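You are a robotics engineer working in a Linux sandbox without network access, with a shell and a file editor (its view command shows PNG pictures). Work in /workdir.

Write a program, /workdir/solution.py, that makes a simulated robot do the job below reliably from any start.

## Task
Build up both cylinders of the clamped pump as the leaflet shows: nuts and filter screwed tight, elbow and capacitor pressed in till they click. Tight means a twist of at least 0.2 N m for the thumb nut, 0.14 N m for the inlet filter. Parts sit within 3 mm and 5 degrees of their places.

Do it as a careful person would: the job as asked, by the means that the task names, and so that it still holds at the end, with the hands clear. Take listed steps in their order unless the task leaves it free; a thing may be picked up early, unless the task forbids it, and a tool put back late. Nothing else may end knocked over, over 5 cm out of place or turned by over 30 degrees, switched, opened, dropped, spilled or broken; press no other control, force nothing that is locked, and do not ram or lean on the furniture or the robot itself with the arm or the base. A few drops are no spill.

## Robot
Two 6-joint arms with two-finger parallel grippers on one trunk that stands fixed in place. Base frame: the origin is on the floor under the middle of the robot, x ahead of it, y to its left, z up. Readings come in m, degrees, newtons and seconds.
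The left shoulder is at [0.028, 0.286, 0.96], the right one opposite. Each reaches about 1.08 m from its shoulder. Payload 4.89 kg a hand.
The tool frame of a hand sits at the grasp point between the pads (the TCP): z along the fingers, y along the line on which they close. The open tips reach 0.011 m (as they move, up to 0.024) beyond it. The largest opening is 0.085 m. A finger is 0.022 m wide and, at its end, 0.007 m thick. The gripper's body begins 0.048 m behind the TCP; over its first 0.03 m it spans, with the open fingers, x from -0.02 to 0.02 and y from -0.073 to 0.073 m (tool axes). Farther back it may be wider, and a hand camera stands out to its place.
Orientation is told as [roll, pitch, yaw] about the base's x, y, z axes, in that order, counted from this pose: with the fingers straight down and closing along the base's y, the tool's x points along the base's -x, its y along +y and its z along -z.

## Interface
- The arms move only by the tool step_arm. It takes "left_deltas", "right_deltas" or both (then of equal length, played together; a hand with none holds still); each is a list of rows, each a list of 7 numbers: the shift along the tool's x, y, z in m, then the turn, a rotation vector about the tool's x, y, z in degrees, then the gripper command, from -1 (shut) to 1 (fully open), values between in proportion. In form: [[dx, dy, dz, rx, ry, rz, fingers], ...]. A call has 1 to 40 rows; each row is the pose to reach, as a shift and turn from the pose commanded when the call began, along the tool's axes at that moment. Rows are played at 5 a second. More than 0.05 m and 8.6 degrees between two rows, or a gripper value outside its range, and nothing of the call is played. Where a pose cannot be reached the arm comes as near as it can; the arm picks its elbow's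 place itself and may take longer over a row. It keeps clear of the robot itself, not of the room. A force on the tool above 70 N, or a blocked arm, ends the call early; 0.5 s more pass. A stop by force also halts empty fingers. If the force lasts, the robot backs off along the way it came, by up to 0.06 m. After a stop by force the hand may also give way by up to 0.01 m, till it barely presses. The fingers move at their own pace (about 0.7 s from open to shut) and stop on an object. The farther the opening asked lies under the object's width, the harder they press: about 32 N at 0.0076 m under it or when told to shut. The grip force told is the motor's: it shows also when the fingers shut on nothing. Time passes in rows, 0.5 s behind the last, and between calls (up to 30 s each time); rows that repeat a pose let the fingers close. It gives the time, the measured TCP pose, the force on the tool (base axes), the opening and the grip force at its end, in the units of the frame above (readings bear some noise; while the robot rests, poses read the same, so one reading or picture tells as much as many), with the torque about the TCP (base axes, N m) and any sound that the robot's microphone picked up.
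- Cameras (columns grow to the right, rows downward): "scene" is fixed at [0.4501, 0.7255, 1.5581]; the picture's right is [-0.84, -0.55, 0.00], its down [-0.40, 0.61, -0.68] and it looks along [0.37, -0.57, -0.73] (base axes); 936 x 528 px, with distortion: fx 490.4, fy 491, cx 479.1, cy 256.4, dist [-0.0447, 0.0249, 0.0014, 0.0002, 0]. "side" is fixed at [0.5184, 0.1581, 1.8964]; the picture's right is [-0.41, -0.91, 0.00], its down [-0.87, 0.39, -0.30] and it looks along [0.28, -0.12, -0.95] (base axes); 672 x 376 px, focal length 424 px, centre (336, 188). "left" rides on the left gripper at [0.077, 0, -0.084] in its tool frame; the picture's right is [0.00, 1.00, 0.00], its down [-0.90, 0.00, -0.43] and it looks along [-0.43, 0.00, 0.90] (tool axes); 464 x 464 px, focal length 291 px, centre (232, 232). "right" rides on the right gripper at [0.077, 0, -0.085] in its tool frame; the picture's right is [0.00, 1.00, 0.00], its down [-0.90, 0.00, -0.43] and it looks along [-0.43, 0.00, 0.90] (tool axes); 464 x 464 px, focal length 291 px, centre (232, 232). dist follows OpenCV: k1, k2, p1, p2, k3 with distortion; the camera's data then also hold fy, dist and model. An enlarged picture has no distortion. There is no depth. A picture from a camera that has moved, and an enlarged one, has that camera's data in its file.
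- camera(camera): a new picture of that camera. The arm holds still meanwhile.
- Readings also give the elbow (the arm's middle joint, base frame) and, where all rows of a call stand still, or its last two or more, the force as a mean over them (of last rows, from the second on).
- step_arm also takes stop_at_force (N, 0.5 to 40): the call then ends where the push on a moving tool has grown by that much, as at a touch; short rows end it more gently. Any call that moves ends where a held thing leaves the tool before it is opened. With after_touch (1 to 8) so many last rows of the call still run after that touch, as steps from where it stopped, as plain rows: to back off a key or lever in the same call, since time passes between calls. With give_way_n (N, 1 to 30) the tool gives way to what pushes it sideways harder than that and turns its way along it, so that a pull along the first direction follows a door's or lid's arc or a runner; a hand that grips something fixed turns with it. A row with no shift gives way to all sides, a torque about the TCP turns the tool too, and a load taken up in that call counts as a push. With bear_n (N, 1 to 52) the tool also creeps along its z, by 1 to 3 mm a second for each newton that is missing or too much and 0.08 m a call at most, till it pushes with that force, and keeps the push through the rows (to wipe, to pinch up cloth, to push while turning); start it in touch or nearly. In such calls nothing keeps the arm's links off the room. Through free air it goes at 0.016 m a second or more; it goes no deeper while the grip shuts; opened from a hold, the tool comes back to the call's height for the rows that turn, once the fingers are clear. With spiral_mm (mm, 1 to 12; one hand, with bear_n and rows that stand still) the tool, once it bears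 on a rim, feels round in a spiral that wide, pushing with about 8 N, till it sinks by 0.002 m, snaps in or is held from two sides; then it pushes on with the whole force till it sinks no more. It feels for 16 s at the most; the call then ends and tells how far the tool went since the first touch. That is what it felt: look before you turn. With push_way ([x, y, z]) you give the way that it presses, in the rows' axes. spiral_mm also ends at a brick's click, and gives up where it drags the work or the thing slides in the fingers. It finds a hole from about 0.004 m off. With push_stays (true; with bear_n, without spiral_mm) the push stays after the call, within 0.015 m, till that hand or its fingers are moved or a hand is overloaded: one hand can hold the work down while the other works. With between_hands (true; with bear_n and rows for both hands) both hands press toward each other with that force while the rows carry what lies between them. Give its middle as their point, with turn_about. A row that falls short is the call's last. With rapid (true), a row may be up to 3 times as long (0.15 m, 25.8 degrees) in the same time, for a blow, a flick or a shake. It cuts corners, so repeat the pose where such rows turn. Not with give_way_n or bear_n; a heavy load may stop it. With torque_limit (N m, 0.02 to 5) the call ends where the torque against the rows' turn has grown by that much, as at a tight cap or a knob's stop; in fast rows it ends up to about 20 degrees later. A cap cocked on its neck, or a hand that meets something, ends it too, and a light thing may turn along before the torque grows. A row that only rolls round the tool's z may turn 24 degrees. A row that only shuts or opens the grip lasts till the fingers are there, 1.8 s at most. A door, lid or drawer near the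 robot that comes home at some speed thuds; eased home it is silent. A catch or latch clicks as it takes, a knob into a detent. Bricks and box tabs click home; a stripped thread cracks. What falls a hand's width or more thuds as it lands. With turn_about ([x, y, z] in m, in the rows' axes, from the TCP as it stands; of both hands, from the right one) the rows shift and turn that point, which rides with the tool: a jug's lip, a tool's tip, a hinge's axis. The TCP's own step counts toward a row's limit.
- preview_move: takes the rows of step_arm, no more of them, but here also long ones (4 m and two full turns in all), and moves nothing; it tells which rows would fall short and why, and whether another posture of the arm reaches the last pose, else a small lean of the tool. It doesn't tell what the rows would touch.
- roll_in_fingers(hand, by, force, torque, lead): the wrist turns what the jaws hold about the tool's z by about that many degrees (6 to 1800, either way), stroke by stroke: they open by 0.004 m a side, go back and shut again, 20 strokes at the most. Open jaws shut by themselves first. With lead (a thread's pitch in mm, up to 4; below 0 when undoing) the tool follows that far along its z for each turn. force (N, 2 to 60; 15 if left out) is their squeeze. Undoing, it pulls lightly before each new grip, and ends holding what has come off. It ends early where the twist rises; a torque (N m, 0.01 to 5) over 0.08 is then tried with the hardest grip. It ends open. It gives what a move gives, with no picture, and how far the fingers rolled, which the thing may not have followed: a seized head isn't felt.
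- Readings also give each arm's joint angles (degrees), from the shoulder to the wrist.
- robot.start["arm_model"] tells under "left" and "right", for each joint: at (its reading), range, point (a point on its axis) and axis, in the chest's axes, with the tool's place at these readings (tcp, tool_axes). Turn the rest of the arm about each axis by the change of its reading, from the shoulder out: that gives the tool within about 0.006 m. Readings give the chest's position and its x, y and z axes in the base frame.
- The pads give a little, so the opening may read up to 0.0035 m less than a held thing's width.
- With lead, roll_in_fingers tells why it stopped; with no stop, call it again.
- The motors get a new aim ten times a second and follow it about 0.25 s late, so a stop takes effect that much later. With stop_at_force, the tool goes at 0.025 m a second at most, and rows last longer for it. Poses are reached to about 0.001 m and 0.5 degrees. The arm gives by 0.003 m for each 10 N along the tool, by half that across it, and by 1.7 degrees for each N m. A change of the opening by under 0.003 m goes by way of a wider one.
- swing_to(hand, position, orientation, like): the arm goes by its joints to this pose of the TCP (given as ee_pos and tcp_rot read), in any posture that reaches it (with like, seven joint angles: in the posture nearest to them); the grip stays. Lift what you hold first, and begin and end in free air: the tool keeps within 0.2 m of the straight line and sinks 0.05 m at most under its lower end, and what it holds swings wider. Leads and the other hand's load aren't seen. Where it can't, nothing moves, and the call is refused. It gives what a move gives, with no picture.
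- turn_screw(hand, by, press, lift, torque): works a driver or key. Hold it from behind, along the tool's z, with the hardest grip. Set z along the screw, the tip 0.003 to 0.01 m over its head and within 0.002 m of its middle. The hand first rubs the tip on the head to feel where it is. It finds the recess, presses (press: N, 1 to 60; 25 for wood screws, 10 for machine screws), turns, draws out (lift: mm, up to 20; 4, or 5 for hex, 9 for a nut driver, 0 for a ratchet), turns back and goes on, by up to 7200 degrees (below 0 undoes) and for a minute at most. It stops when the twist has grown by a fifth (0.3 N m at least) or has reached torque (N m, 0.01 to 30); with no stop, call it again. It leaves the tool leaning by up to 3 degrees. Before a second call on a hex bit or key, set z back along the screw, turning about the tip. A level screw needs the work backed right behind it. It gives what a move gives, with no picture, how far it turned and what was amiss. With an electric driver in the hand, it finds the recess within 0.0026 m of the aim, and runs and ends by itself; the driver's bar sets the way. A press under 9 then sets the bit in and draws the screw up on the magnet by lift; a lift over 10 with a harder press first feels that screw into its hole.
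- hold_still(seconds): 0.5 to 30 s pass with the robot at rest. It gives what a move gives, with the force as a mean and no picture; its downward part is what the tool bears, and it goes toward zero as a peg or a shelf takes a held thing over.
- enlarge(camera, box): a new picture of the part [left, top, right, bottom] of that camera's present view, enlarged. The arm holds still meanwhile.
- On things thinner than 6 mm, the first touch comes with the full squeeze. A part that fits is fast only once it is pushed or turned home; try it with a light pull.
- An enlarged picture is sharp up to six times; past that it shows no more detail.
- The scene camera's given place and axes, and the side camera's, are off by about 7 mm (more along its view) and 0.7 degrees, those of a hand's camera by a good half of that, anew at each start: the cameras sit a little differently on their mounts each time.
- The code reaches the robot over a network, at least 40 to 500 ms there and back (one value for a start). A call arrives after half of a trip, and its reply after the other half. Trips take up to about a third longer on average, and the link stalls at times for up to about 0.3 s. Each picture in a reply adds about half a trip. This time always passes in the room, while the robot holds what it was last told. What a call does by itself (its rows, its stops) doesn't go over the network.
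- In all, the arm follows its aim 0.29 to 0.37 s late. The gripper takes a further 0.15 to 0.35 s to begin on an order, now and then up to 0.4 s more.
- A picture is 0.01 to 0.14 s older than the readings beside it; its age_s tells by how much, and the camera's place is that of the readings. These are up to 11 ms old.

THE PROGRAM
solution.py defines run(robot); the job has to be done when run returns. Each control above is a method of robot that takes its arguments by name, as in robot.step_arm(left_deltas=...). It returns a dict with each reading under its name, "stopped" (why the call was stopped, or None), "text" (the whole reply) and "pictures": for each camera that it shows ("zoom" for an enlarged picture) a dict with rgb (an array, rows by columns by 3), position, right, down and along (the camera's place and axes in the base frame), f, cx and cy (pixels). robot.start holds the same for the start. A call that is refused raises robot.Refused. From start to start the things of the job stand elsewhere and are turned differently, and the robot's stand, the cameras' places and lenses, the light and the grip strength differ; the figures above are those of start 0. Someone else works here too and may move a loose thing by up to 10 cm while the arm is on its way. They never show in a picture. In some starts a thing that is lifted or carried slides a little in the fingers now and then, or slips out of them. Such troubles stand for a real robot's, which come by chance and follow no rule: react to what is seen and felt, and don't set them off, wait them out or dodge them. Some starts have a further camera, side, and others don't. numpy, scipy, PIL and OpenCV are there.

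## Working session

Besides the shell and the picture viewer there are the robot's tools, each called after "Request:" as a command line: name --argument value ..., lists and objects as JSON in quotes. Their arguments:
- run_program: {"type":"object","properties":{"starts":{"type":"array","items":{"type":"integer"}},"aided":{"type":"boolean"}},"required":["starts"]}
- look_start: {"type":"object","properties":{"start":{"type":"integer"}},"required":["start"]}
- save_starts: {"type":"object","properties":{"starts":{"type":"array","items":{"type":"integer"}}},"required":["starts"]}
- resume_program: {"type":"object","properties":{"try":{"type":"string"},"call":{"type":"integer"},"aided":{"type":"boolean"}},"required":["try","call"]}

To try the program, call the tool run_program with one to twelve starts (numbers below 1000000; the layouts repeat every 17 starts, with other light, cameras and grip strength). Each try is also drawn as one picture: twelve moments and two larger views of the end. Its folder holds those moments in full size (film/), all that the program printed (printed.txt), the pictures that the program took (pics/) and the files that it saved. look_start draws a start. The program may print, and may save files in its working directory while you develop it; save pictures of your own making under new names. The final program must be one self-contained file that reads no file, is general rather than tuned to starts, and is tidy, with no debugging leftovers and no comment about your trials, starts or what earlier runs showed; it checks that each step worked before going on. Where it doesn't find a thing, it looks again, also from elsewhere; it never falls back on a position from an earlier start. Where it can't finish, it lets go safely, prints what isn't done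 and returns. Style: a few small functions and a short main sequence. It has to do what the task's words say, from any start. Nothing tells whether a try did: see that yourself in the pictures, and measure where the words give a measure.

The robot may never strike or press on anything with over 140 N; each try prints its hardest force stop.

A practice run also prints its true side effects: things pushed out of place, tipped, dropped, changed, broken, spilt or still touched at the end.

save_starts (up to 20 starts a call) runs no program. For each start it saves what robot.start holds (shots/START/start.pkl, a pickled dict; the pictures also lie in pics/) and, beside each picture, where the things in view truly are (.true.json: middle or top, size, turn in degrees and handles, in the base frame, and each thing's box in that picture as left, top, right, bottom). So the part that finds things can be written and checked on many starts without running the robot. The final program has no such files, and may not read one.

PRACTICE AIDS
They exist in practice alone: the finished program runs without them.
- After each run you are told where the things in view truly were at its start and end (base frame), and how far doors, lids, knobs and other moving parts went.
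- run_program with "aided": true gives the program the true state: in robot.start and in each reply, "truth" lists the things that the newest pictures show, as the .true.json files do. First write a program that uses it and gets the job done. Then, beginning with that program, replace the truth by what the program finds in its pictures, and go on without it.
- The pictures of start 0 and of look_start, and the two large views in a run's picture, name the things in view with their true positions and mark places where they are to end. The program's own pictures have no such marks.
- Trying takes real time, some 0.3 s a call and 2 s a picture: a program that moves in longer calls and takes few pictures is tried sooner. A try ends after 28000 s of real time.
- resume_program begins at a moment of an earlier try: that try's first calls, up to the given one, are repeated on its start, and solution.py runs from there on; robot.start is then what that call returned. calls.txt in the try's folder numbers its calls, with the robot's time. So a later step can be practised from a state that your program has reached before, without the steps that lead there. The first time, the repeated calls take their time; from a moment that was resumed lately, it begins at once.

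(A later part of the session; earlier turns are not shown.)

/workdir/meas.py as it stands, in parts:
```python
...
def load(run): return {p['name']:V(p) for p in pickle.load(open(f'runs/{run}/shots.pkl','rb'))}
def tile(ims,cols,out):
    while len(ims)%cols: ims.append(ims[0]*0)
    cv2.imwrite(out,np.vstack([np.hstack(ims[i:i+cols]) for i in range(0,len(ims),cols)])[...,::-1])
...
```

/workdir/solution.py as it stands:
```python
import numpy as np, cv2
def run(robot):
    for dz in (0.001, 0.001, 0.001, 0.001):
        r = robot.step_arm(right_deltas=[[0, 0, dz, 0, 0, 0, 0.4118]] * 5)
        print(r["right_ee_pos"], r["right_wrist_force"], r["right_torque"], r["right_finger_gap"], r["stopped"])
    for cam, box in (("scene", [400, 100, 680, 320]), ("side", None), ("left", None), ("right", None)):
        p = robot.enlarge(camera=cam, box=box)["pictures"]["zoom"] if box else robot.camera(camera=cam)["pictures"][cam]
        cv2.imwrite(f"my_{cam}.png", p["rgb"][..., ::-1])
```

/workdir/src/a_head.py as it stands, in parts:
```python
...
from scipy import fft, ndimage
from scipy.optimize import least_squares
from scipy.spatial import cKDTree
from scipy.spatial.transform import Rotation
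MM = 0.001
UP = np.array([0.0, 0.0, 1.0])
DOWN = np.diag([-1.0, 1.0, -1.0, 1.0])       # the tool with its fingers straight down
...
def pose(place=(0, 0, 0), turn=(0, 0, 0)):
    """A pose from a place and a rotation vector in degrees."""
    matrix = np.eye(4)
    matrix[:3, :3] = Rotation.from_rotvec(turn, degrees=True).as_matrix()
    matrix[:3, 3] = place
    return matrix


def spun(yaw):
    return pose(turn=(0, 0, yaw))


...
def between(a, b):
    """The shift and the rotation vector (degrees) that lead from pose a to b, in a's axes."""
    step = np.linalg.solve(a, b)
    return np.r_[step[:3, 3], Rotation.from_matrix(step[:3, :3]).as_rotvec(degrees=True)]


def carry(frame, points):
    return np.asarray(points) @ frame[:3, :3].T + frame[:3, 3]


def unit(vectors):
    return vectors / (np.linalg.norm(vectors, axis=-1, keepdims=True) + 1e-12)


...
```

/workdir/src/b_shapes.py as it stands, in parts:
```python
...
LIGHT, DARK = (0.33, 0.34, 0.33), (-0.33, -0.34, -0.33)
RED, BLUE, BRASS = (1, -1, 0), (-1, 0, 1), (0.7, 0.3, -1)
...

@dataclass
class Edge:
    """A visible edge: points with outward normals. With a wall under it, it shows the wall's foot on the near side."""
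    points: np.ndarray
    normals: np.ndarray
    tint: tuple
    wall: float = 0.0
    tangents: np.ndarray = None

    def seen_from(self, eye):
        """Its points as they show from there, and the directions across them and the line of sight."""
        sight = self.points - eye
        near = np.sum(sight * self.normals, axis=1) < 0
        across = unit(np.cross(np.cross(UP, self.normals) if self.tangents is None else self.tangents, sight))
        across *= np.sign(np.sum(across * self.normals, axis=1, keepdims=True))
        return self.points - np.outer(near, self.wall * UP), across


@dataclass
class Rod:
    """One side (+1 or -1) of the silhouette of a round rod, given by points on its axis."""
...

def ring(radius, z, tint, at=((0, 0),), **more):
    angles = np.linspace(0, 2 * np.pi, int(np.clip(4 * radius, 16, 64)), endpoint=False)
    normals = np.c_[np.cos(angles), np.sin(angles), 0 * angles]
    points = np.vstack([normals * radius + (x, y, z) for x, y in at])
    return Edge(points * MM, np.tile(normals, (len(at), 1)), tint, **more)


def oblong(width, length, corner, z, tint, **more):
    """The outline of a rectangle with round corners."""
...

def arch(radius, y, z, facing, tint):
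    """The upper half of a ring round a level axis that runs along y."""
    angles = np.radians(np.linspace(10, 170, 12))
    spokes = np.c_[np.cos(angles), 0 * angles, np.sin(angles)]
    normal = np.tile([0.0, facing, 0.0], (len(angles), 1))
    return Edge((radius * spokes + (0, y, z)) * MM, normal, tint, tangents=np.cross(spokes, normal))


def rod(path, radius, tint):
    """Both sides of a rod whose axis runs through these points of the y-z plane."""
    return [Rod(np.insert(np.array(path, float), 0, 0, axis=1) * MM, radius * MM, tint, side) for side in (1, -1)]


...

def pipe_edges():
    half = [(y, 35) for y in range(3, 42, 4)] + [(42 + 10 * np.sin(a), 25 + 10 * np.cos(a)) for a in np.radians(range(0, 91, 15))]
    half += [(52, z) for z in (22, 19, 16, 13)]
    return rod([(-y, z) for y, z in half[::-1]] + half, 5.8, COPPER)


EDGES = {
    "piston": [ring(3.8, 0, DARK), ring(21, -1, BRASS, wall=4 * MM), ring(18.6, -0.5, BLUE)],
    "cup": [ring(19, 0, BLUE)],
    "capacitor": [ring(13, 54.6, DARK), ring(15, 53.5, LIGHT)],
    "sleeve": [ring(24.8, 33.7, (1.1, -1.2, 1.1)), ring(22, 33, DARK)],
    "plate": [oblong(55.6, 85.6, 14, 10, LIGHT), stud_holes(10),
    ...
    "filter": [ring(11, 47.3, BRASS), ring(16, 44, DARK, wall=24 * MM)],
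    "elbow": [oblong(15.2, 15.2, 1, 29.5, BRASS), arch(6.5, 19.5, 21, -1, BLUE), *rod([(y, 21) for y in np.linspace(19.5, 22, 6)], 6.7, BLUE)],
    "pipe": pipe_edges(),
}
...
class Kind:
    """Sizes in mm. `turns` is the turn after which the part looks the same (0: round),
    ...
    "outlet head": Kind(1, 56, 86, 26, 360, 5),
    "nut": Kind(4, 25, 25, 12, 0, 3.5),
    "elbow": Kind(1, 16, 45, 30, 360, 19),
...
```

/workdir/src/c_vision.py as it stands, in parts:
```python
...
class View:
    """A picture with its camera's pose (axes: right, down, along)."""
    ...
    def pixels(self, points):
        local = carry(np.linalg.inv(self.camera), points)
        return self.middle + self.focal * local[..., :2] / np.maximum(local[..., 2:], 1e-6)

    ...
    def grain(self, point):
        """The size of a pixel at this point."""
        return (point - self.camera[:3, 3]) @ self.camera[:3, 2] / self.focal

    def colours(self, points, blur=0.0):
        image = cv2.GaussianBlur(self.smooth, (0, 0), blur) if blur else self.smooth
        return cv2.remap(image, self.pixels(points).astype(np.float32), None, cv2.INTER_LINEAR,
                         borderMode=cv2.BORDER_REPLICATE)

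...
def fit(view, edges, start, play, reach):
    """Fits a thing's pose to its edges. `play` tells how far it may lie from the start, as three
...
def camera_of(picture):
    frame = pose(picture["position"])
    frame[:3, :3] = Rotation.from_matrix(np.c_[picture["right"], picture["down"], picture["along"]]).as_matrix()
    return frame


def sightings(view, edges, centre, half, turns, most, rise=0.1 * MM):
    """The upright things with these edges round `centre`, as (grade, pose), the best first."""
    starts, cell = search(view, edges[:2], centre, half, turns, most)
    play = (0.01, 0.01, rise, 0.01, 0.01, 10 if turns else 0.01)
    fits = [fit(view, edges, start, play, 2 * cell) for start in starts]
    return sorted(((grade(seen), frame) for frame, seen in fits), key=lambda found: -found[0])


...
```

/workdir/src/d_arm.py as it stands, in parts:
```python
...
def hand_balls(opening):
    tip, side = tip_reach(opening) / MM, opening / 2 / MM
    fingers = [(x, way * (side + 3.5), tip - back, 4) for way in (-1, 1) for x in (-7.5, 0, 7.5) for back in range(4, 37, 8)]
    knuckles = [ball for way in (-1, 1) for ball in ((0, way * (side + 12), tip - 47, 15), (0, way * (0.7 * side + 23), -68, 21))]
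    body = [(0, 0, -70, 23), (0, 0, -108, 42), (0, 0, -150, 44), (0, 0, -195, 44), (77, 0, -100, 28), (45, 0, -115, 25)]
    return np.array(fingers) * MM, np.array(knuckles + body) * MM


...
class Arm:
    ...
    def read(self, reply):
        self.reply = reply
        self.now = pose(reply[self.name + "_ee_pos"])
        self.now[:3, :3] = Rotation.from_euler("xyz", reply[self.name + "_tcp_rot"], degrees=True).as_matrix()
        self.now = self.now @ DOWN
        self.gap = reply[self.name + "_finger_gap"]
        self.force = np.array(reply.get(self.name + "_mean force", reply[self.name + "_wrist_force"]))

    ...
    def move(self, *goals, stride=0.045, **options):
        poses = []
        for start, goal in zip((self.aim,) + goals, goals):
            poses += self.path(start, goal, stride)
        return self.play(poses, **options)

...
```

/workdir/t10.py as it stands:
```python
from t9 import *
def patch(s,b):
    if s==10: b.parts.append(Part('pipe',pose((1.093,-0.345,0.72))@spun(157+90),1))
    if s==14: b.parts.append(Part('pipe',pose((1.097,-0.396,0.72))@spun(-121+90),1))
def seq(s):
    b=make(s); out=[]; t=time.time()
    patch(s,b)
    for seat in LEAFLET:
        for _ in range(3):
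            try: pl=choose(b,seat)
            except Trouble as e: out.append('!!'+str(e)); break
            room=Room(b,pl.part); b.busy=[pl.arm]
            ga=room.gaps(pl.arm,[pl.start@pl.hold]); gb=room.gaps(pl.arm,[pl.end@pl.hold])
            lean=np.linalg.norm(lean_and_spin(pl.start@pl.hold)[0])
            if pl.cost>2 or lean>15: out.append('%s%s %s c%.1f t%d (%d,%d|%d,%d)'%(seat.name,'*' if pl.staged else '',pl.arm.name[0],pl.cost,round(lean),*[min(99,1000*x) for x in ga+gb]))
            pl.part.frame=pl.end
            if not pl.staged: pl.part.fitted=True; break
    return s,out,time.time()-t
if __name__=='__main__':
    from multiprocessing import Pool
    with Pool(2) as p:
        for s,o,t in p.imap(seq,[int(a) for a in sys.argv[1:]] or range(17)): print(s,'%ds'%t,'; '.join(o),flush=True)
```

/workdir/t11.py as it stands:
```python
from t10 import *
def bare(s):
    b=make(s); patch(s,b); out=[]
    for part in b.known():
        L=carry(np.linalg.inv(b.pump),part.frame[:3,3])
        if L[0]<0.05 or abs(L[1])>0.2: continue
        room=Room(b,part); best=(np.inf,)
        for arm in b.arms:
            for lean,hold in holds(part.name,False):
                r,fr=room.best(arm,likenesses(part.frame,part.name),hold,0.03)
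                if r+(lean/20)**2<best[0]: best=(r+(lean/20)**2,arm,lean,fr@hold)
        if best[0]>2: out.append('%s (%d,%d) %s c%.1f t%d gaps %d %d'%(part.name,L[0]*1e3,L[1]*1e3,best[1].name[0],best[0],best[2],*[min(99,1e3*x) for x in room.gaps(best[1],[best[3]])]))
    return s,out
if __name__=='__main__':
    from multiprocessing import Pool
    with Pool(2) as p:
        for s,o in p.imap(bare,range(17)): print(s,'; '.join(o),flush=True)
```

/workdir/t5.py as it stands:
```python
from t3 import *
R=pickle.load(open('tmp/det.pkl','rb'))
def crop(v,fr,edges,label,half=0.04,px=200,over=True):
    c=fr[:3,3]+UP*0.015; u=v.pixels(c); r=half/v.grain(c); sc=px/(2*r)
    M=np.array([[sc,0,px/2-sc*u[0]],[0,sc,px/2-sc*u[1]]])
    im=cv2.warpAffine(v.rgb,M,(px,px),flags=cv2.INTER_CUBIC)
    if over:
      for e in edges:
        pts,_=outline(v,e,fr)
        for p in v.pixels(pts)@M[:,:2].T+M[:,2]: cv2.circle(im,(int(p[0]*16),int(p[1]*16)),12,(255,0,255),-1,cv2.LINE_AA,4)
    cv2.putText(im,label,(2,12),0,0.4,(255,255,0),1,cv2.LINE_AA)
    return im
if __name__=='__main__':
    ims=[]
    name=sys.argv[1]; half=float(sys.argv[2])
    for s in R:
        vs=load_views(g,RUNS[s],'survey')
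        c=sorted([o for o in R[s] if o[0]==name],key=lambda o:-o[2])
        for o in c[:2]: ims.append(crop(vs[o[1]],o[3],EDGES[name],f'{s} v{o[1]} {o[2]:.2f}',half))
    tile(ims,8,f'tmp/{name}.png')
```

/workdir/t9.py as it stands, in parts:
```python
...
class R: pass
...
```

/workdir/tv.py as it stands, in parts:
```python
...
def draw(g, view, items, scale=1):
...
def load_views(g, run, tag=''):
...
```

```bash
cd /workdir && python - <<'EOF'
p='src/b_shapes.py'; s=open(p).read()
s=s.replace('''def ring(radius, z, tint''','''@dataclass
class Hull:
    """The silhouette of a convex body, given by its corners."""
    points: np.ndarray
    tint: tuple

    def seen_from(self, eye):
        middle = self.points.mean(axis=0)
        ahead = unit(middle - eye)
        flat = (self.points - eye) @ null_space([ahead]) / ((self.points - eye) @ ahead)[:, None]
        order = ConvexHull(flat).vertices
        order = np.r_[order, order[0]]
        run = np.r_[0, np.cumsum(np.linalg.norm(np.diff(flat[order], axis=0), axis=1))]
        marks = (np.arange(32) + 0.5) / 32 * run[-1]
        points = np.stack([np.interp(marks, run, axis) for axis in self.points[order].T], axis=1)
        across = unit(np.cross(np.diff(self.points[order], axis=0)[np.searchsorted(run, marks) - 1], points - eye))
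        return points, across * np.sign(np.sum(across * (points - middle), axis=1, keepdims=True))


def ring(radius, z, tint''')
a=s.index('def arch('); b=s.index('def rod(')
s=s[:a]+s[b:]
s=s.replace('''def pipe_edges():''','''def elbow_edges():
    cube = np.vstack([oblong(size, size, 2.1, z, BRASS).points for size, z in ((14.4, 13), (16, 14), (16, 28.5), (14.4, 29.5))])
    collar = np.vstack([ring(7, y, BLUE).points[:, (0, 2, 1)] for y in (19.8, 21.8)]) + 21 * MM * UP
    return [Hull(cube, BRASS), Hull(collar, BLUE)]


def pipe_edges():''')
a=s.index('    "elbow": [oblong'); b=s.index('    "pipe": pipe_edges')
s=s[:a]+'    "elbow": elbow_edges(),\n'+s[b:]
s=s.replace('"nut": Kind(4, 25, 25, 12, 0, 3.5)','"nut": Kind(4, 25, 25, 12, 0, 4.5)')
open(p,'w').write(s)
p='src/a_head.py'; s=open(p).read()
s=s.replace("from scipy.optimize","from scipy.linalg import null_space\nfrom scipy.optimize").replace("import cKDTree","import ConvexHull, cKDTree")
open(p,'w').write(s)
p='src/d_arm.py'; s=open(p).read()
s=s.replace('''    return np.array(fingers) * MM''','''    body += [(29 * np.cos(angle), 29 * np.sin(angle), -89, 13) for angle in np.radians(range(0, 360, 30))]
    return np.array(fingers) * MM''')
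open(p,'w').write(s)
EOF
cat > t14.py <<'EOF'
from t5 import *
ims=[]
for v in load_views(g,'013_start8','spot_elbow'):
    fr=v.info['frame']
    f=sightings(v,EDGES['elbow'],fr[:3,3],0.04,360,3,rise=0.3*MM)
    print([(round(m,2),(between(fr,a)*[1e3,1e3,1e3,1,1,1]).round(1)) for m,a in f], fit(v,EDGES['elbow'],f[0][1],(MM,MM,MM,.1,.1,1),MM)[1])
    ims.append(crop(v,f[0][1],EDGES['elbow'],'',0.025,400))
tile(ims,3,'tmp/v.png')
EOF
OMP_NUM_THREADS=1 python t14.py; OMP_NUM_THREADS=1 python t3.py elbow; python t5.py elbow 0.03
```

```text
[(np.float64(0.8), array([-0.2, -0.2,  0. ,  0. ,  0. ,  0.2])), (np.float64(0.23), array([  0.2,  41.4,  -0. ,  -0. ,  -0. , 178.7])), (np.float64(0.0), array([  -0.6,  -37.6,   -0. ,   -0. ,    0. , -173.5]))] [0.78125 0.9375 ]
[(np.float64(0.75), array([ 0. ,  0.2,  0. , -0. , -0. ,  0.1])), (np.float64(0.23), array([  0.5,  41.8,  -0. ,  -0. ,  -0. , 178.7])), (np.float64(0.0), array([  -2.5,  -37.7,    0. ,   -0. ,   -0. , -167.2]))] [0.6875 0.9375]
[(np.float64(0.75), array([ 0.3,  0.1, -0. , -0. ,  0. , -0.2])), (np.float64(0.24), array([  1.1,  41.7,  -0. ,  -0. ,  -0. , 178.2])), (np.float64(0.0), array([  2.3, -37.6,   0. ,   0. ,   0. , 179.4]))] [0.6875 0.9375]
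{'elbow': 4.8}
{'elbow': 5.3}
elbow 76/37 81/39 74/38 64/38 57/43 59/35 76/35 57/38 76/44 77/41 61/35 63/43 78/35 70/37 67/35 58/43 66/45
```

View /workdir/tmp/v.png

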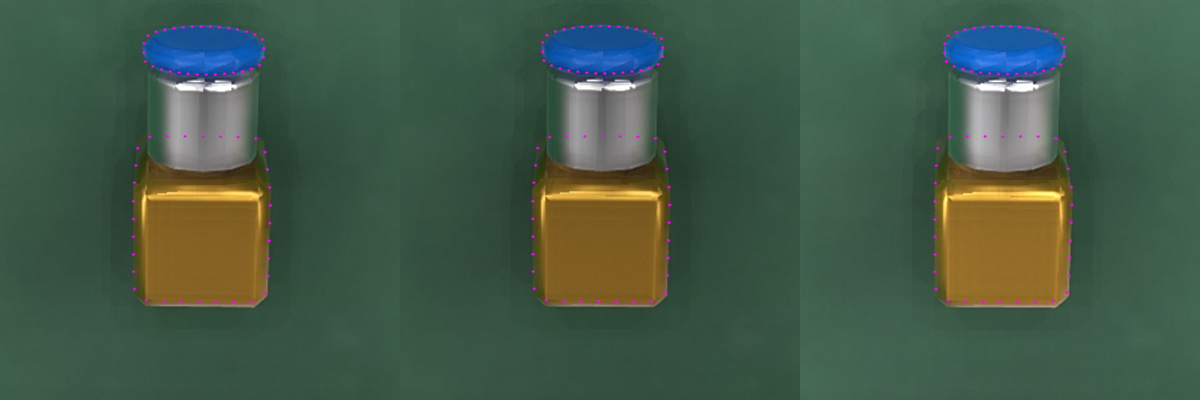

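View /workdir/tmp/elbow.png

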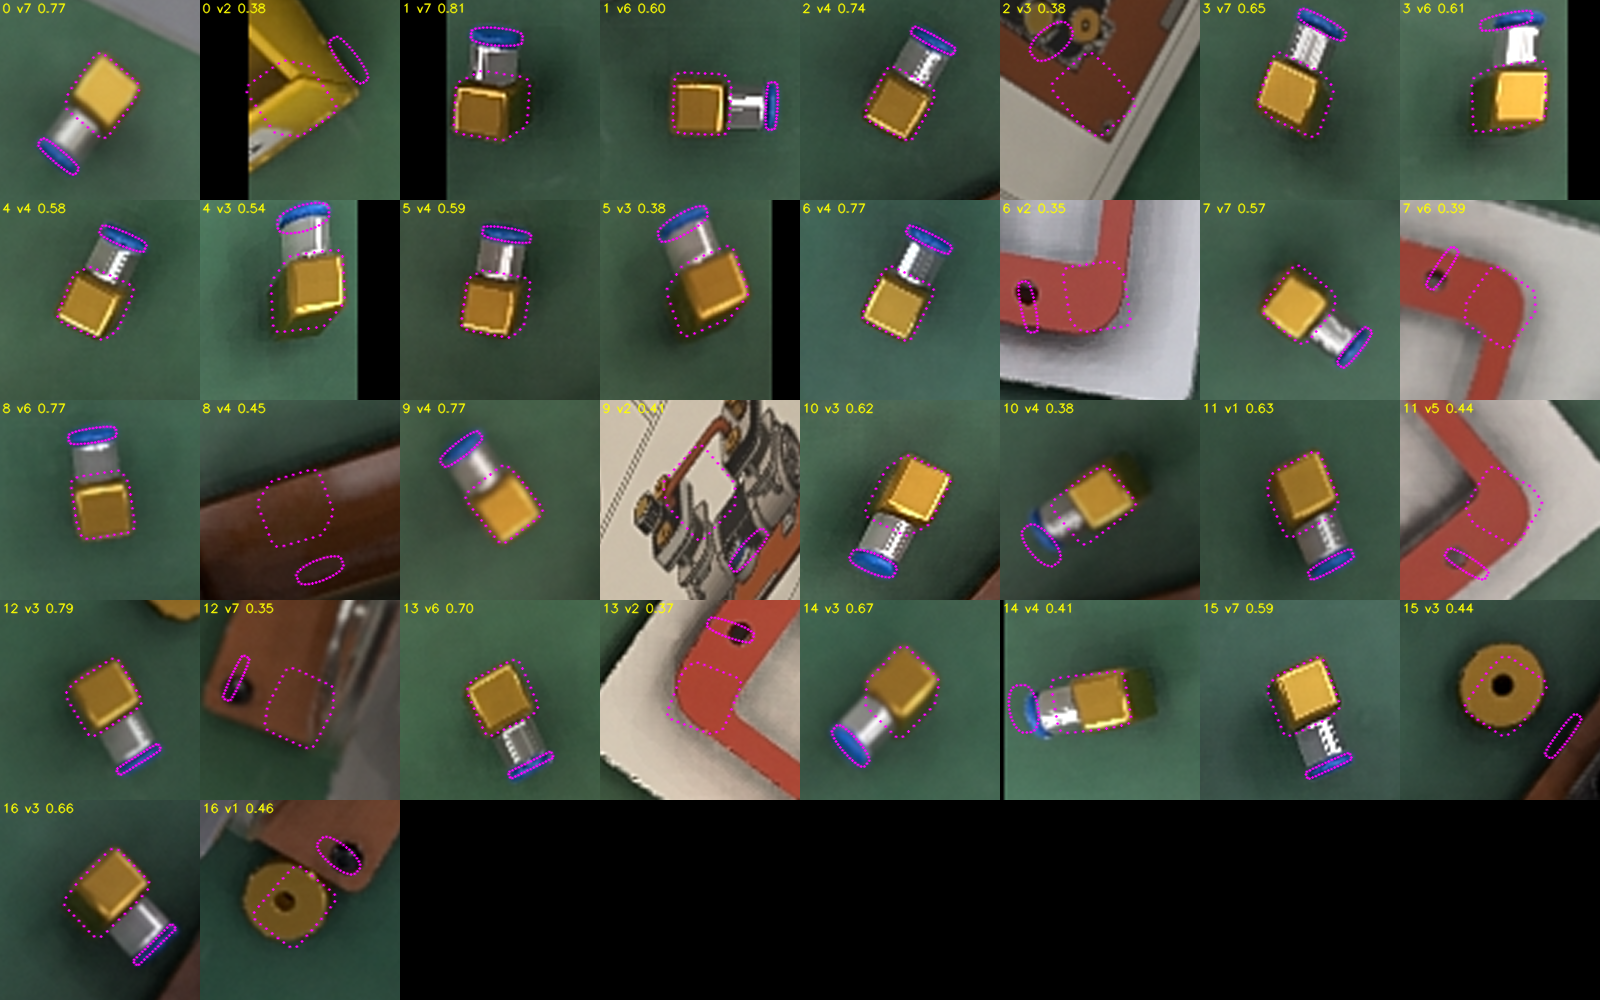

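```bash
cd /workdir && python - <<'EOF'
p='src/b_shapes.py'; s=open(p).read()
a=s.index('def elbow_edges():'); b=s.index('def pipe_edges')
s=s[:a]+'''def elbow_edges():
    collar = np.vstack([ring(7, y, BLUE).points[:, (0, 2, 1)] for y in (19.8, 21.8)]) + 21 * MM * UP
    return [oblong(15.2, 15.2, 1, 30, BRASS), Hull(collar, BLUE)]


'''+s[b:]
open(p,'w').write(s)
EOF
OMP_NUM_THREADS=1 python t14.py; OMP_NUM_THREADS=1 python t3.py elbow
```

```text
[(np.float64(0.76), array([ 0.1, -0.3,  0. ,  0. ,  0. ,  0.7])), (np.float64(0.23), array([  -0.3,   41.4,   -0. ,   -0. ,    0. , -179.7])), (np.float64(0.0), array([  1. , -37.6,  -0. ,   0. ,  -0. , 180. ]))] [0.66071429 0.96875   ]
[(np.float64(0.74), array([0.3, 0.2, 0.1, 0. , 0. , 0.4])), (np.float64(0.23), array([ 1.000e-01,  4.180e+01, -0.000e+00, -0.000e+00, -0.000e+00,
        1.797e+02])), (np.float64(0.0), array([  -1.1,  -35.5,   -0. ,   -0. ,   -0. , -173.7]))] [0.67857143 0.9375    ]
[(np.float64(0.75), array([0.6, 0.1, 0.1, 0. , 0. , 0.3])), (np.float64(0.23), array([  0.5,  41.7,  -0. ,   0. ,  -0. , 179.9])), (np.float64(0.0), array([  2.3, -37.6,   0. ,   0. ,   0. , 179.4]))] [0.64285714 0.96875   ]
{'elbow': 5.5}
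{'elbow': 4.6}
elbow 98/39 97/47 97/36 73/43 95/37 100/41 100/40 69/37 100/36 95/43 95/43 92/63 78/35 78/35 100/35 74/41 74/39
```

View /workdir/tmp/v.png

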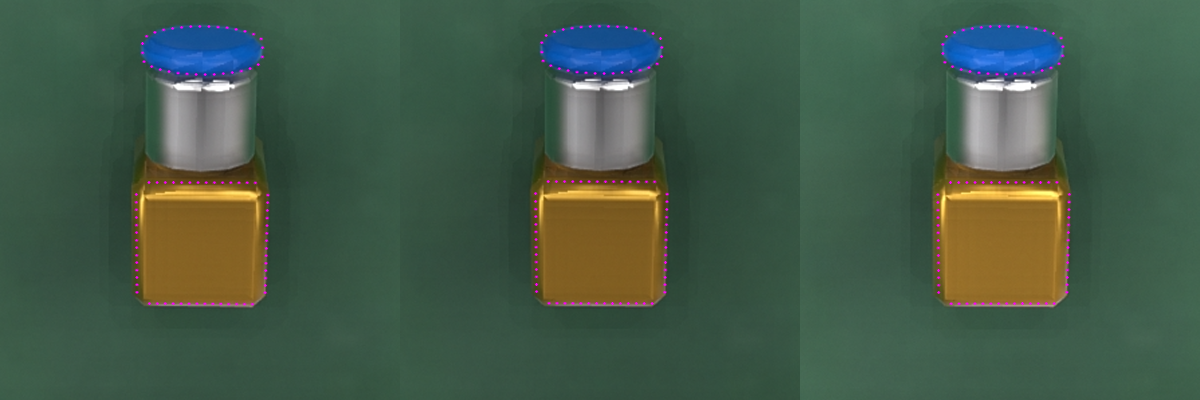

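```bash
cd /workdir && time OMP_NUM_THREADS=1 python t10.py; OMP_NUM_THREADS=1 python t11.py
```

```text
0 21s sleeve r c4.3 t7 (18,7|8,16); pipe r c2.9 t29 (55,46|33,41)
1 22s 
2 25s gasket r c1.2 t21 (20,41|13,30); inlet head r c1.6 t21 (13,16|16,37); pipe r c1.3 t17 (47,35|34,48)
3 23s sleeve r c3.3 t21 (59,37|8,9); filter* l c6.0 t21 (25,16|43,59); pipe r c1.9 t21 (69,49|32,46)
4 29s nut* l c4.3 t0 (99,37|99,37); nut* r c4.4 t7 (8,16|99,38); filter* l c5.0 t14 (34,21|52,60); pipe r c1.8 t20 (29,37|31,48)
5 26s nut* l c6.0 t21 (14,16|99,38); nut* r c23.2 t42 (33,-6|27,24); filter* r c18.3 t21 (46,-5|99,59)
6 19s nut l c3.9 t0 (9,6|7,33)
7 21s inlet head* l c4.7 t0 (31,24|56,39); pipe r c2.5 t28 (52,22|36,41)
8 26s 
9 23s nut* r c9.4 t7 (1,10|48,38)
10 24s nut* l c25.8 t42 (22,12|30,-8); elbow r c2.8 t7 (15,10|10,35); filter* r c7.3 t35 (62,51|42,56); pipe r c3.6 t34 (99,47|33,38)
11 22s pipe r c2.0 t21 (99,49|32,46)
12 18s nut* l c9.0 t21 (4,8|99,38); elbow r c47.1 t28 (53,-27|15,38); filter* r c5.8 t21 (99,15|48,59); pipe r c2.2 t24 (46,43|32,44)
13 23s 
14 17s reed l c3.3 t28 (18,24|9,13); gasket l c2.4 t28 (20,39|13,27); elbow r c20.1 t35 (46,-8|11,32); pipe r c3.2 t33 (99,43|31,38)
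15 34s reed l c3.3 t28 (18,26|9,13); gasket l c2.4 t28 (20,39|13,27); nut* l c5.6 t21 (25,17|99,38); nut* r c6.0 t7 (6,12|99,38); filter* l c4.9 t7 (16,17|99,60); pipe r c1.6 t20 (45,43|31,48)
16 29s sleeve r c4.9 t28 (99,49|8,8); gasket r c2.1 t28 (20,39|13,27); nut* r c4.2 t7 (99,38|99,38); nut* r c7.0 t14 (2,16|99,38)
0 sleeve (103,-47) r c3.7 t7 gaps 18 7
1 
2 
3 
4 
5 nut (194,36) r c4.6 t42 gaps 33 19
6 
7 
8 
9 nut (82,-17) r c4.0 t21 gaps 5 8
10 elbow (102,4) r c2.4 t7 gaps 15 10
11 
12 nut (145,38) l c4.6 t21 gaps 4 8; elbow (140,82) l c19.6 t14 gaps 21 -10; filter (188,-46) r c2.6 t21 gaps 20 11
13 
14 elbow (187,40) r c4.9 t42 gaps 43 16
15 
16 nut (77,105) r c3.0 t14 gaps 2 16
real	3m40.587s
user	6m29.402s
sys	0m2.420s
```

```bash
cd /workdir && cat > t15.py <<'EOF'
from t9 import *
vs=load_views(g,'013_start0','calibrate')
P=pose((0.79,0,0.72))
ims=[]
for v in (vs[5],vs[1]):
    m=np.array([-2.4259,3.201,-4.3071,0.4026,-0.7164,-0.0029]); v.camera=v.info['tool']@v.info['mount']@pose(m[:3]*MM,m[3:])
    ims.append(draw(g,v,[('',[oblong(86,56,1,122,DARK)],P@pose((0,y,0))) for y in (.0655,-.0655)],1.4))
tile(ims,2,'tmp/v.png')
# hand model drawn on the scene picture of the touch
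import json,glob
print(glob.glob('runs/014_start0/pics/*'))
EOF
OMP_NUM_THREADS=1 python t15.py
```

```text
['runs/014_start0/pics/135_right.png', 'runs/014_start0/pics/132_zoom.json', 'runs/014_start0/pics/133_side.json', 'runs/014_start0/pics/133_side.png', 'runs/014_start0/pics/135_right.json', 'runs/014_start0/pics/132_zoom.png', 'runs/014_start0/pics/134_left.png', 'runs/014_start0/pics/134_left.json']
```

View /workdir/tmp/v.png

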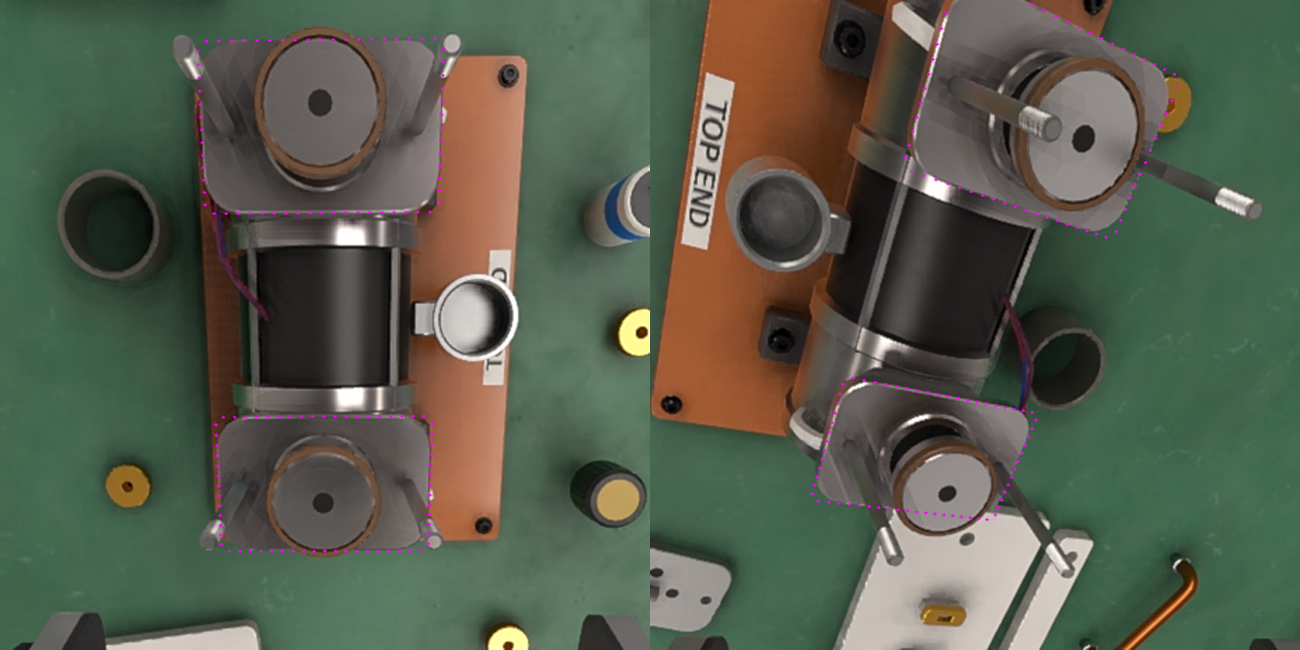

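```bash
cd /workdir && cat > t15.py <<'EOF'
from t9 import *
import json
r=R(); r.start=pickle.load(open(f'shots/0/start.pkl','rb')); arm=Arm(r,'right')
tool=pose((0.8918,-0.0453,0.7657)); tool[:3,:3]=Rotation.from_euler('xyz',[0.1,6.7,165.2],degrees=True).as_matrix(); tool=tool@DOWN
ims=[]
for f,sc,box in (('132_zoom',1.6,(250,0,700,420)),('133_side',5,None)):
    d=json.load(open(f'runs/014_start0/pics/{f}.json')); d['rgb']=cv2.imread(f'runs/014_start0/pics/{f}.png')[...,::-1].copy()
    v=View(d,camera_of(d)); c=v.pixels(carry(tool,(0,0,-0.11))); s=0.17/v.grain(tool[:3,3]); sc=350/s
    M=np.array([[sc,0,350-sc*c[0]],[0,sc,350-sc*c[1]]]); im=cv2.warpAffine(v.rgb,M,(700,700),flags=cv2.INTER_CUBIC)
    im=(255*(im/255)**0.6).astype(np.uint8)
    def dot(p,col,rad=3):
        u=v.pixels(p)@M[:,:2].T+M[:,2]; cv2.circle(im,(int(u[0]),int(u[1])),rad,col,-1)
    dot(tool[:3,3],(255,0,0)); dot(carry(tool,(0.077,0,-0.084)),(255,255,0),5); dot(carry(tool,(-0.05,0,-0.083)),(0,255,255),5)
    for z in (-0.078,-0.142):
      for a in np.radians(range(0,360,15)): dot(carry(tool,(0.0375*np.cos(a),0.0375*np.sin(a),z)),(255,0,255),2)
    for y in (.0655,-.0655):
      for x in (.034,-.034): dot(np.array([0.79+x,y,0.917]),(0,255,0))
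    ims.append(im)
tile(ims,2,'tmp/v.png')
EOF
OMP_NUM_THREADS=1 python t15.py
```

```text
(no output)
```

View /workdir/tmp/v.png

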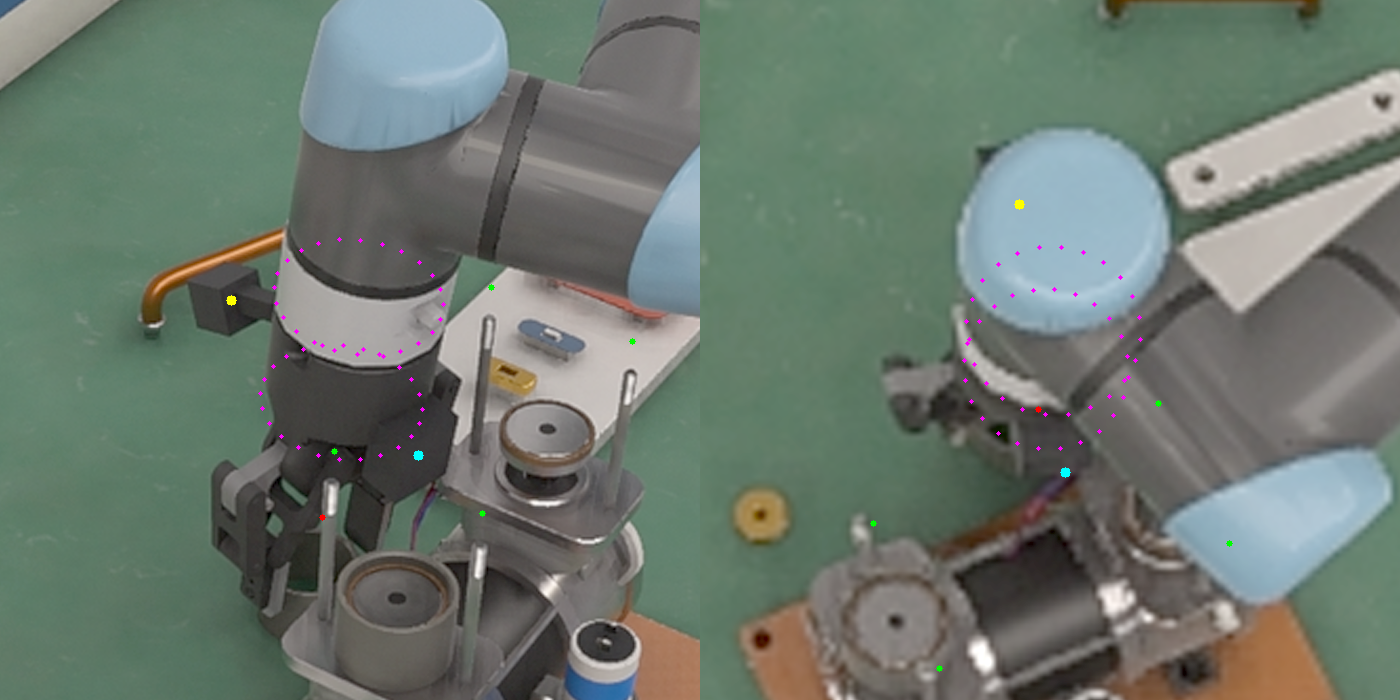

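```bash
cd /workdir && cat > tmp/exp2.py <<'EOF'
def note(*a): print(*a)
def run(robot):
    import pickle
    arm = Arm(robot, "left")
    cam = camera_of(robot.start["pictures"]["scene"])
    out = []
    for k, (turn, opening) in enumerate(((0, 0.06), (90, 0.06), (-90, 0.06), (90, 0.026), (-90, 0.026))):
        tool = np.eye(4)
        tool[:3, 2] = cam[:3, 1]; tool[:3, 1] = cam[:3, 2]; tool[:3, 0] = np.cross(tool[:3, 1], tool[:3, 2])
        tool[:3, 3] = cam[:3, 3] + 0.5 * cam[:3, 2] + 0.08 * cam[:3, 1]
        tool = tool @ spun(turn)
        arm.opening = opening
        arm.move(tool)
        print(k, between(tool, arm.now), arm.reply["stopped"])
        p = robot.enlarge(camera="scene", box=[479 - 140, 256 - 140, 479 + 140, 256 + 140])["pictures"]["zoom"]
        out.append((p, arm.now, opening))
    pickle.dump(out, open("hand.pkl", "wb"))
EOF
cat src/a_head.py src/b_shapes.py src/c_vision.py src/d_arm.py tmp/exp2.py > solution.py
```

```text
(no output)
```

Request:
run_program --starts '[0]' --aided true

```text
start 0: the program ran to its end; ended at 39 s after 15 calls; force stops 0; side effects: none; picture: runs/015_start0/film.png
truly, at the start (base frame, m): short sleeve middle [0.718, 0.278, 0.737], turned 160.0 degrees; ported valve plate middle [0.621, 0.337, 0.73], turned 6.0 degrees; valve reed middle [0.874, 0.313, 0.742], turned -82.0 degrees; reed keeper middle [0.881, 0.266, 0.744], turned -82.0 degrees; head gasket middle [0.863, 0.384, 0.742], turned -82.0 degrees; inlet head middle [0.674, 0.474, 0.733], turned -38.0 degrees; short sleeve middle [0.896, -0.046, 0.737], turned -1.0 degrees; ported valve plate middle [0.702, -0.238, 0.73], turned -103.0 degrees; valve reed middle [0.889, -0.286, 0.742], turned -92.0 degrees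; reed keeper middle [0.89, -0.238, 0.744], turned -92.0 degrees; head gasket middle [0.886, -0.358, 0.742], turned -92.0 degrees; outlet head middle [0.76, -0.449, 0.733], turned 22.0 degrees; cross pipe middle [1.065, -0.234, 0.74], turned -114.0 degrees; thumb nut middle [0.68, 0.192, 0.726], turned 63.0 degrees; thumb nut middle [0.905, 0.092, 0.726], turned -86.0 degrees; thumb nut middle [0.62, 0.007, 0.726], turned -75.0 degrees
truly, at the end (base frame, m): short sleeve middle [0.718, 0.278, 0.737], turned 160.0 degrees; ported valve plate middle [0.621, 0.337, 0.73], turned 6.0 degrees; valve reed middle [0.874, 0.313, 0.742], turned -82.0 degrees; reed keeper middle [0.881, 0.266, 0.744], turned -82.0 degrees; head gasket middle [0.863, 0.384, 0.742], turned -82.0 degrees; inlet head middle [0.674, 0.474, 0.733], turned -38.0 degrees; short sleeve middle [0.896, -0.046, 0.737], turned -1.0 degrees; ported valve plate middle [0.702, -0.238, 0.73], turned -103.0 degrees; valve reed middle [0.889, -0.286, 0.742], turned -92.0 degrees; reed keeper middle [0.89, -0.238, 0.744], turned -92.0 degrees; head gasket middle [0.886, -0.358, 0.742], turned -92.0 degrees; outlet head middle [0.76, -0.449, 0.733], turned 22.0 degrees; cross pipe middle [1.065, -0.234, 0.74], turned -114.0 degrees; thumb nut middle [0.68, 0.192, 0.726], turned 63.0 degrees; thumb nut middle [0.905, 0.092, 0.726], turned -86.0 degrees; thumb nut middle [0.62, 0.007, 0.726], turned -75.0 degrees
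0 [ 2.29688606e-04 -4.30562090e-04 -1.23538898e-03 -3.25778880e-01
  2.74448611e-02 -1.10747462e-01] None
1 [-0.00028712  0.00030447  0.00052077  0.17905345 -0.0741716   0.16646138] None
2 [-0.00058493 -0.00073985 -0.00056549 -0.05909921 -0.02579466 -0.03757169] None
3 [-1.47984296e-04  4.12225559e-04 -7.00152187e-05 -1.43547059e-02
 -1.74264624e-01 -1.05253306e-01] None
4 [ 1.79427583e-04 -2.74583449e-05  6.98727593e-04 -5.23827578e-02
  7.45802358e-02  2.34322998e-01] None
```

```bash
cd /workdir && cat > t15.py <<'EOF'
from t9 import *
out=pickle.load(open('runs/015_start0/hand.pkl','rb'))
ims=[]
for k,(p,tool,op) in enumerate(out[:4]):
    if k==1: continue
    v=View(p,camera_of(p))
    a,b=np.meshgrid(np.arange(-100,100,0.4),np.arange(-220,40,0.4))
    G=np.stack([a,0*a,b],-1) if k==0 else np.stack([0*a,a,b],-1)
    im=v.colours(carry(tool,G*MM)); im=(255*(im/255)**0.55).astype(np.uint8).copy()
    for t in range(-100,100,20):
        cv2.line(im,(int((t+100)/.4),0),(int((t+100)/.4),650),(255,255,0) if t==0 else (120,160,255),1); cv2.putText(im,str(t),(int((t+100)/.4)+2,640),0,0.4,(255,255,0))
    for t in range(-220,40,20):
        cv2.line(im,(0,int((t+220)/.4)),(500,int((t+220)/.4)),(255,255,0) if t==0 else (120,160,255),1); cv2.putText(im,str(t),(2,int((t+220)/.4)-2),0,0.4,(255,255,0))
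    ims.append(im)
tile(ims,3,'tmp/v.png')
EOF
OMP_NUM_THREADS=1 python t15.py
```

```text
(no output)
```

View /workdir/tmp/v.png

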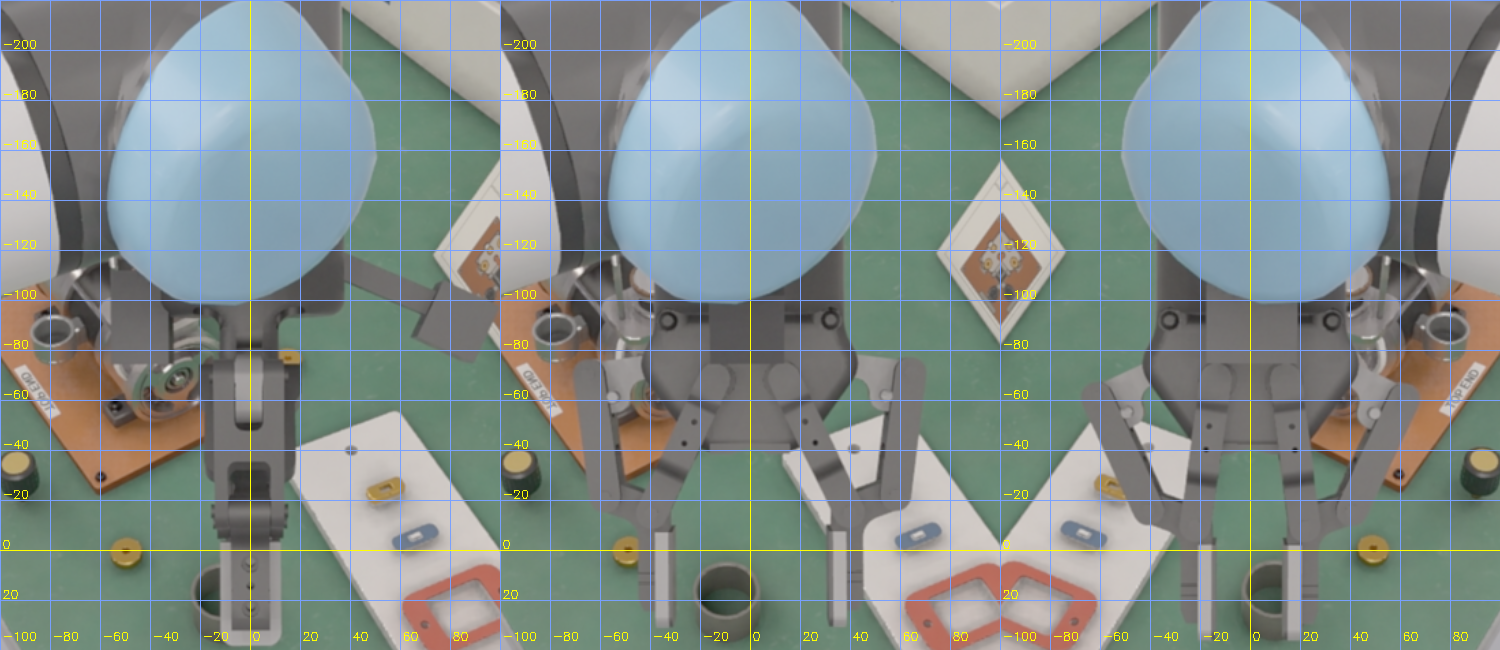

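```bash
cd /workdir && cat > tmp/exp2.py <<'EOF'
def note(*a): print(*a)
def run(robot):
    import pickle
    L, R = Arm(robot, "left"), Arm(robot, "right")
    out = []
    R.opening = 0.06
    look = pose((0.6, 0.2, 1.08), (-90, 0, 0)) @ DOWN @ pose(turn=(0, 25.5, 0))
    L.move(look); print(between(look, L.now))
    for yaw in (0, 90, 45):
        tool = pose((0.53, -0.2, 1.0)) @ spun(yaw) @ DOWN
        R.move(tool); print(between(tool, R.now))
        v = L.look(carry(tool, (0, 0, -0.1)), 0.16)
        out.append((v.rgb, v.camera, v.focal, v.middle, R.now))
    pickle.dump(out, open("hand.pkl", "wb"))
EOF
cat src/a_head.py src/b_shapes.py src/c_vision.py src/d_arm.py tmp/exp2.py > solution.py
```

```text
(no output)
```

Request:
run_program --starts '[0]' --aided true

```text
start 0: the program ran to its end; ended at 14 s after 7 calls; force stops 0; side effects: none; picture: runs/016_start0/film.png
truly, at the start (base frame, m): short sleeve middle [0.718, 0.278, 0.737], turned 160.0 degrees; ported valve plate middle [0.621, 0.337, 0.73], turned 6.0 degrees; valve reed middle [0.874, 0.313, 0.742], turned -82.0 degrees; reed keeper middle [0.881, 0.266, 0.744], turned -82.0 degrees; head gasket middle [0.863, 0.384, 0.742], turned -82.0 degrees; inlet head middle [0.674, 0.474, 0.733], turned -38.0 degrees; short sleeve middle [0.896, -0.046, 0.737], turned -1.0 degrees; ported valve plate middle [0.702, -0.238, 0.73], turned -103.0 degrees; valve reed middle [0.889, -0.286, 0.742], turned -92.0 degrees; reed keeper middle [0.89, -0.238, 0.744], turned -92.0 degrees; head gasket middle [0.886, -0.358, 0.742], turned -92.0 degrees; outlet head middle [0.76, -0.449, 0.733], turned 22.0 degrees; cross pipe middle [1.065, -0.234, 0.74], turned -114.0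 degrees; thumb nut middle [0.68, 0.192, 0.726], turned 63.0 degrees; thumb nut middle [0.905, 0.092, 0.726], turned -86.0 degrees; thumb nut middle [0.62, 0.007, 0.726], turned -75.0 degrees
truly, at the end (base frame, m): short sleeve middle [0.718, 0.278, 0.737], turned 160.0 degrees; ported valve plate middle [0.621, 0.337, 0.73], turned 6.0 degrees; valve reed middle [0.874, 0.313, 0.742], turned -82.0 degrees; reed keeper middle [0.881, 0.266, 0.744], turned -82.0 degrees; head gasket middle [0.863, 0.384, 0.742], turned -82.0 degrees; inlet head middle [0.674, 0.474, 0.733], turned -38.0 degrees; short sleeve middle [0.896, -0.046, 0.737], turned -1.0 degrees; ported valve plate middle [0.702, -0.238, 0.73], turned -103.0 degrees; valve reed middle [0.889, -0.286, 0.742], turned -92.0 degrees; reed keeper middle [0.89, -0.238, 0.744], turned -92.0 degrees; head gasket middle [0.886, -0.358, 0.742], turned -92.0 degrees; outlet head middle [0.76, -0.449, 0.733], turned 22.0 degrees; cross pipe middle [1.065, -0.234, 0.74], turned -114.0 degrees; thumb nut middle [0.68, 0.192, 0.726], turned 63.0 degrees; thumb nut middle [0.905, 0.092, 0.726], turned -86.0 degrees; thumb nut middle [0.62, 0.007, 0.726], turned -75.0 degrees
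[ 1.49934874e-04 -4.00000000e-04  8.47065247e-04 -1.74532925e-04
 -9.99998985e-02  1.99999949e-01]
[-9.00000000e-04 -7.00000000e-04 -1.40000000e-03  1.99999949e-01
  9.99998985e-02 -1.74532925e-04]
[-1.00000000e-04  3.00000000e-04  4.00000000e-04 -9.99999746e-02
 -9.99999746e-02 -8.72664626e-05]
[ 3.53553391e-04 -2.12132034e-04  1.00000000e-04 -9.99999746e-02
 -9.99999746e-02 -8.72664626e-05]
```

```bash
cd /workdir && cat > t15.py <<'EOF'
from t9 import *
out=pickle.load(open('runs/016_start0/hand.pkl','rb'))
ims=[]
for k,(rgb,cam,f,mid,tool) in enumerate(out):
    v=View(dict(rgb=rgb,f=f,cx=mid[0]+.5,cy=mid[1]+.5),cam)
    a,b=np.meshgrid(np.arange(-100,100,0.4),np.arange(-220,40,0.4))
    G=[np.stack([a,0*a,b],-1),np.stack([0*a+(-50 if carry(np.linalg.inv(tool),cam[:3,3])[0]<0 else 0),a,b],-1),np.stack([a*.707,a*.707*(1 if abs(carry(np.linalg.inv(tool),cam[:3,3])[:2].sum())<0.2 else -1),b],-1)][k]
    print(carry(np.linalg.inv(tool),cam[:3,3]))
    im=v.colours(carry(tool,G*MM)); im=(255*(im/255)**0.55).astype(np.uint8).copy()
    for t in range(-100,100,20):
        cv2.line(im,(int((t+100)/.4),0),(int((t+100)/.4),650),(255,255,0) if t==0 else (120,160,255),1); cv2.putText(im,str(t),(int((t+100)/.4)+2,640),0,0.4,(255,255,0))
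    for t in range(-220,40,20):
        cv2.line(im,(0,int((t+220)/.4)),(500,int((t+220)/.4)),(255,255,0) if t==0 else (120,160,255),1); cv2.putText(im,str(t),(2,int((t+220)/.4)-2),0,0.4,(255,255,0))
    ims.append(im)
tile(ims,3,'tmp/v.png')
EOF
OMP_NUM_THREADS=1 python t15.py
```

```text
[-0.03560758  0.50909437 -0.07867244]
[-0.50870235 -0.03680599 -0.07780925]
[-0.3860804   0.33411864 -0.07707588]
```

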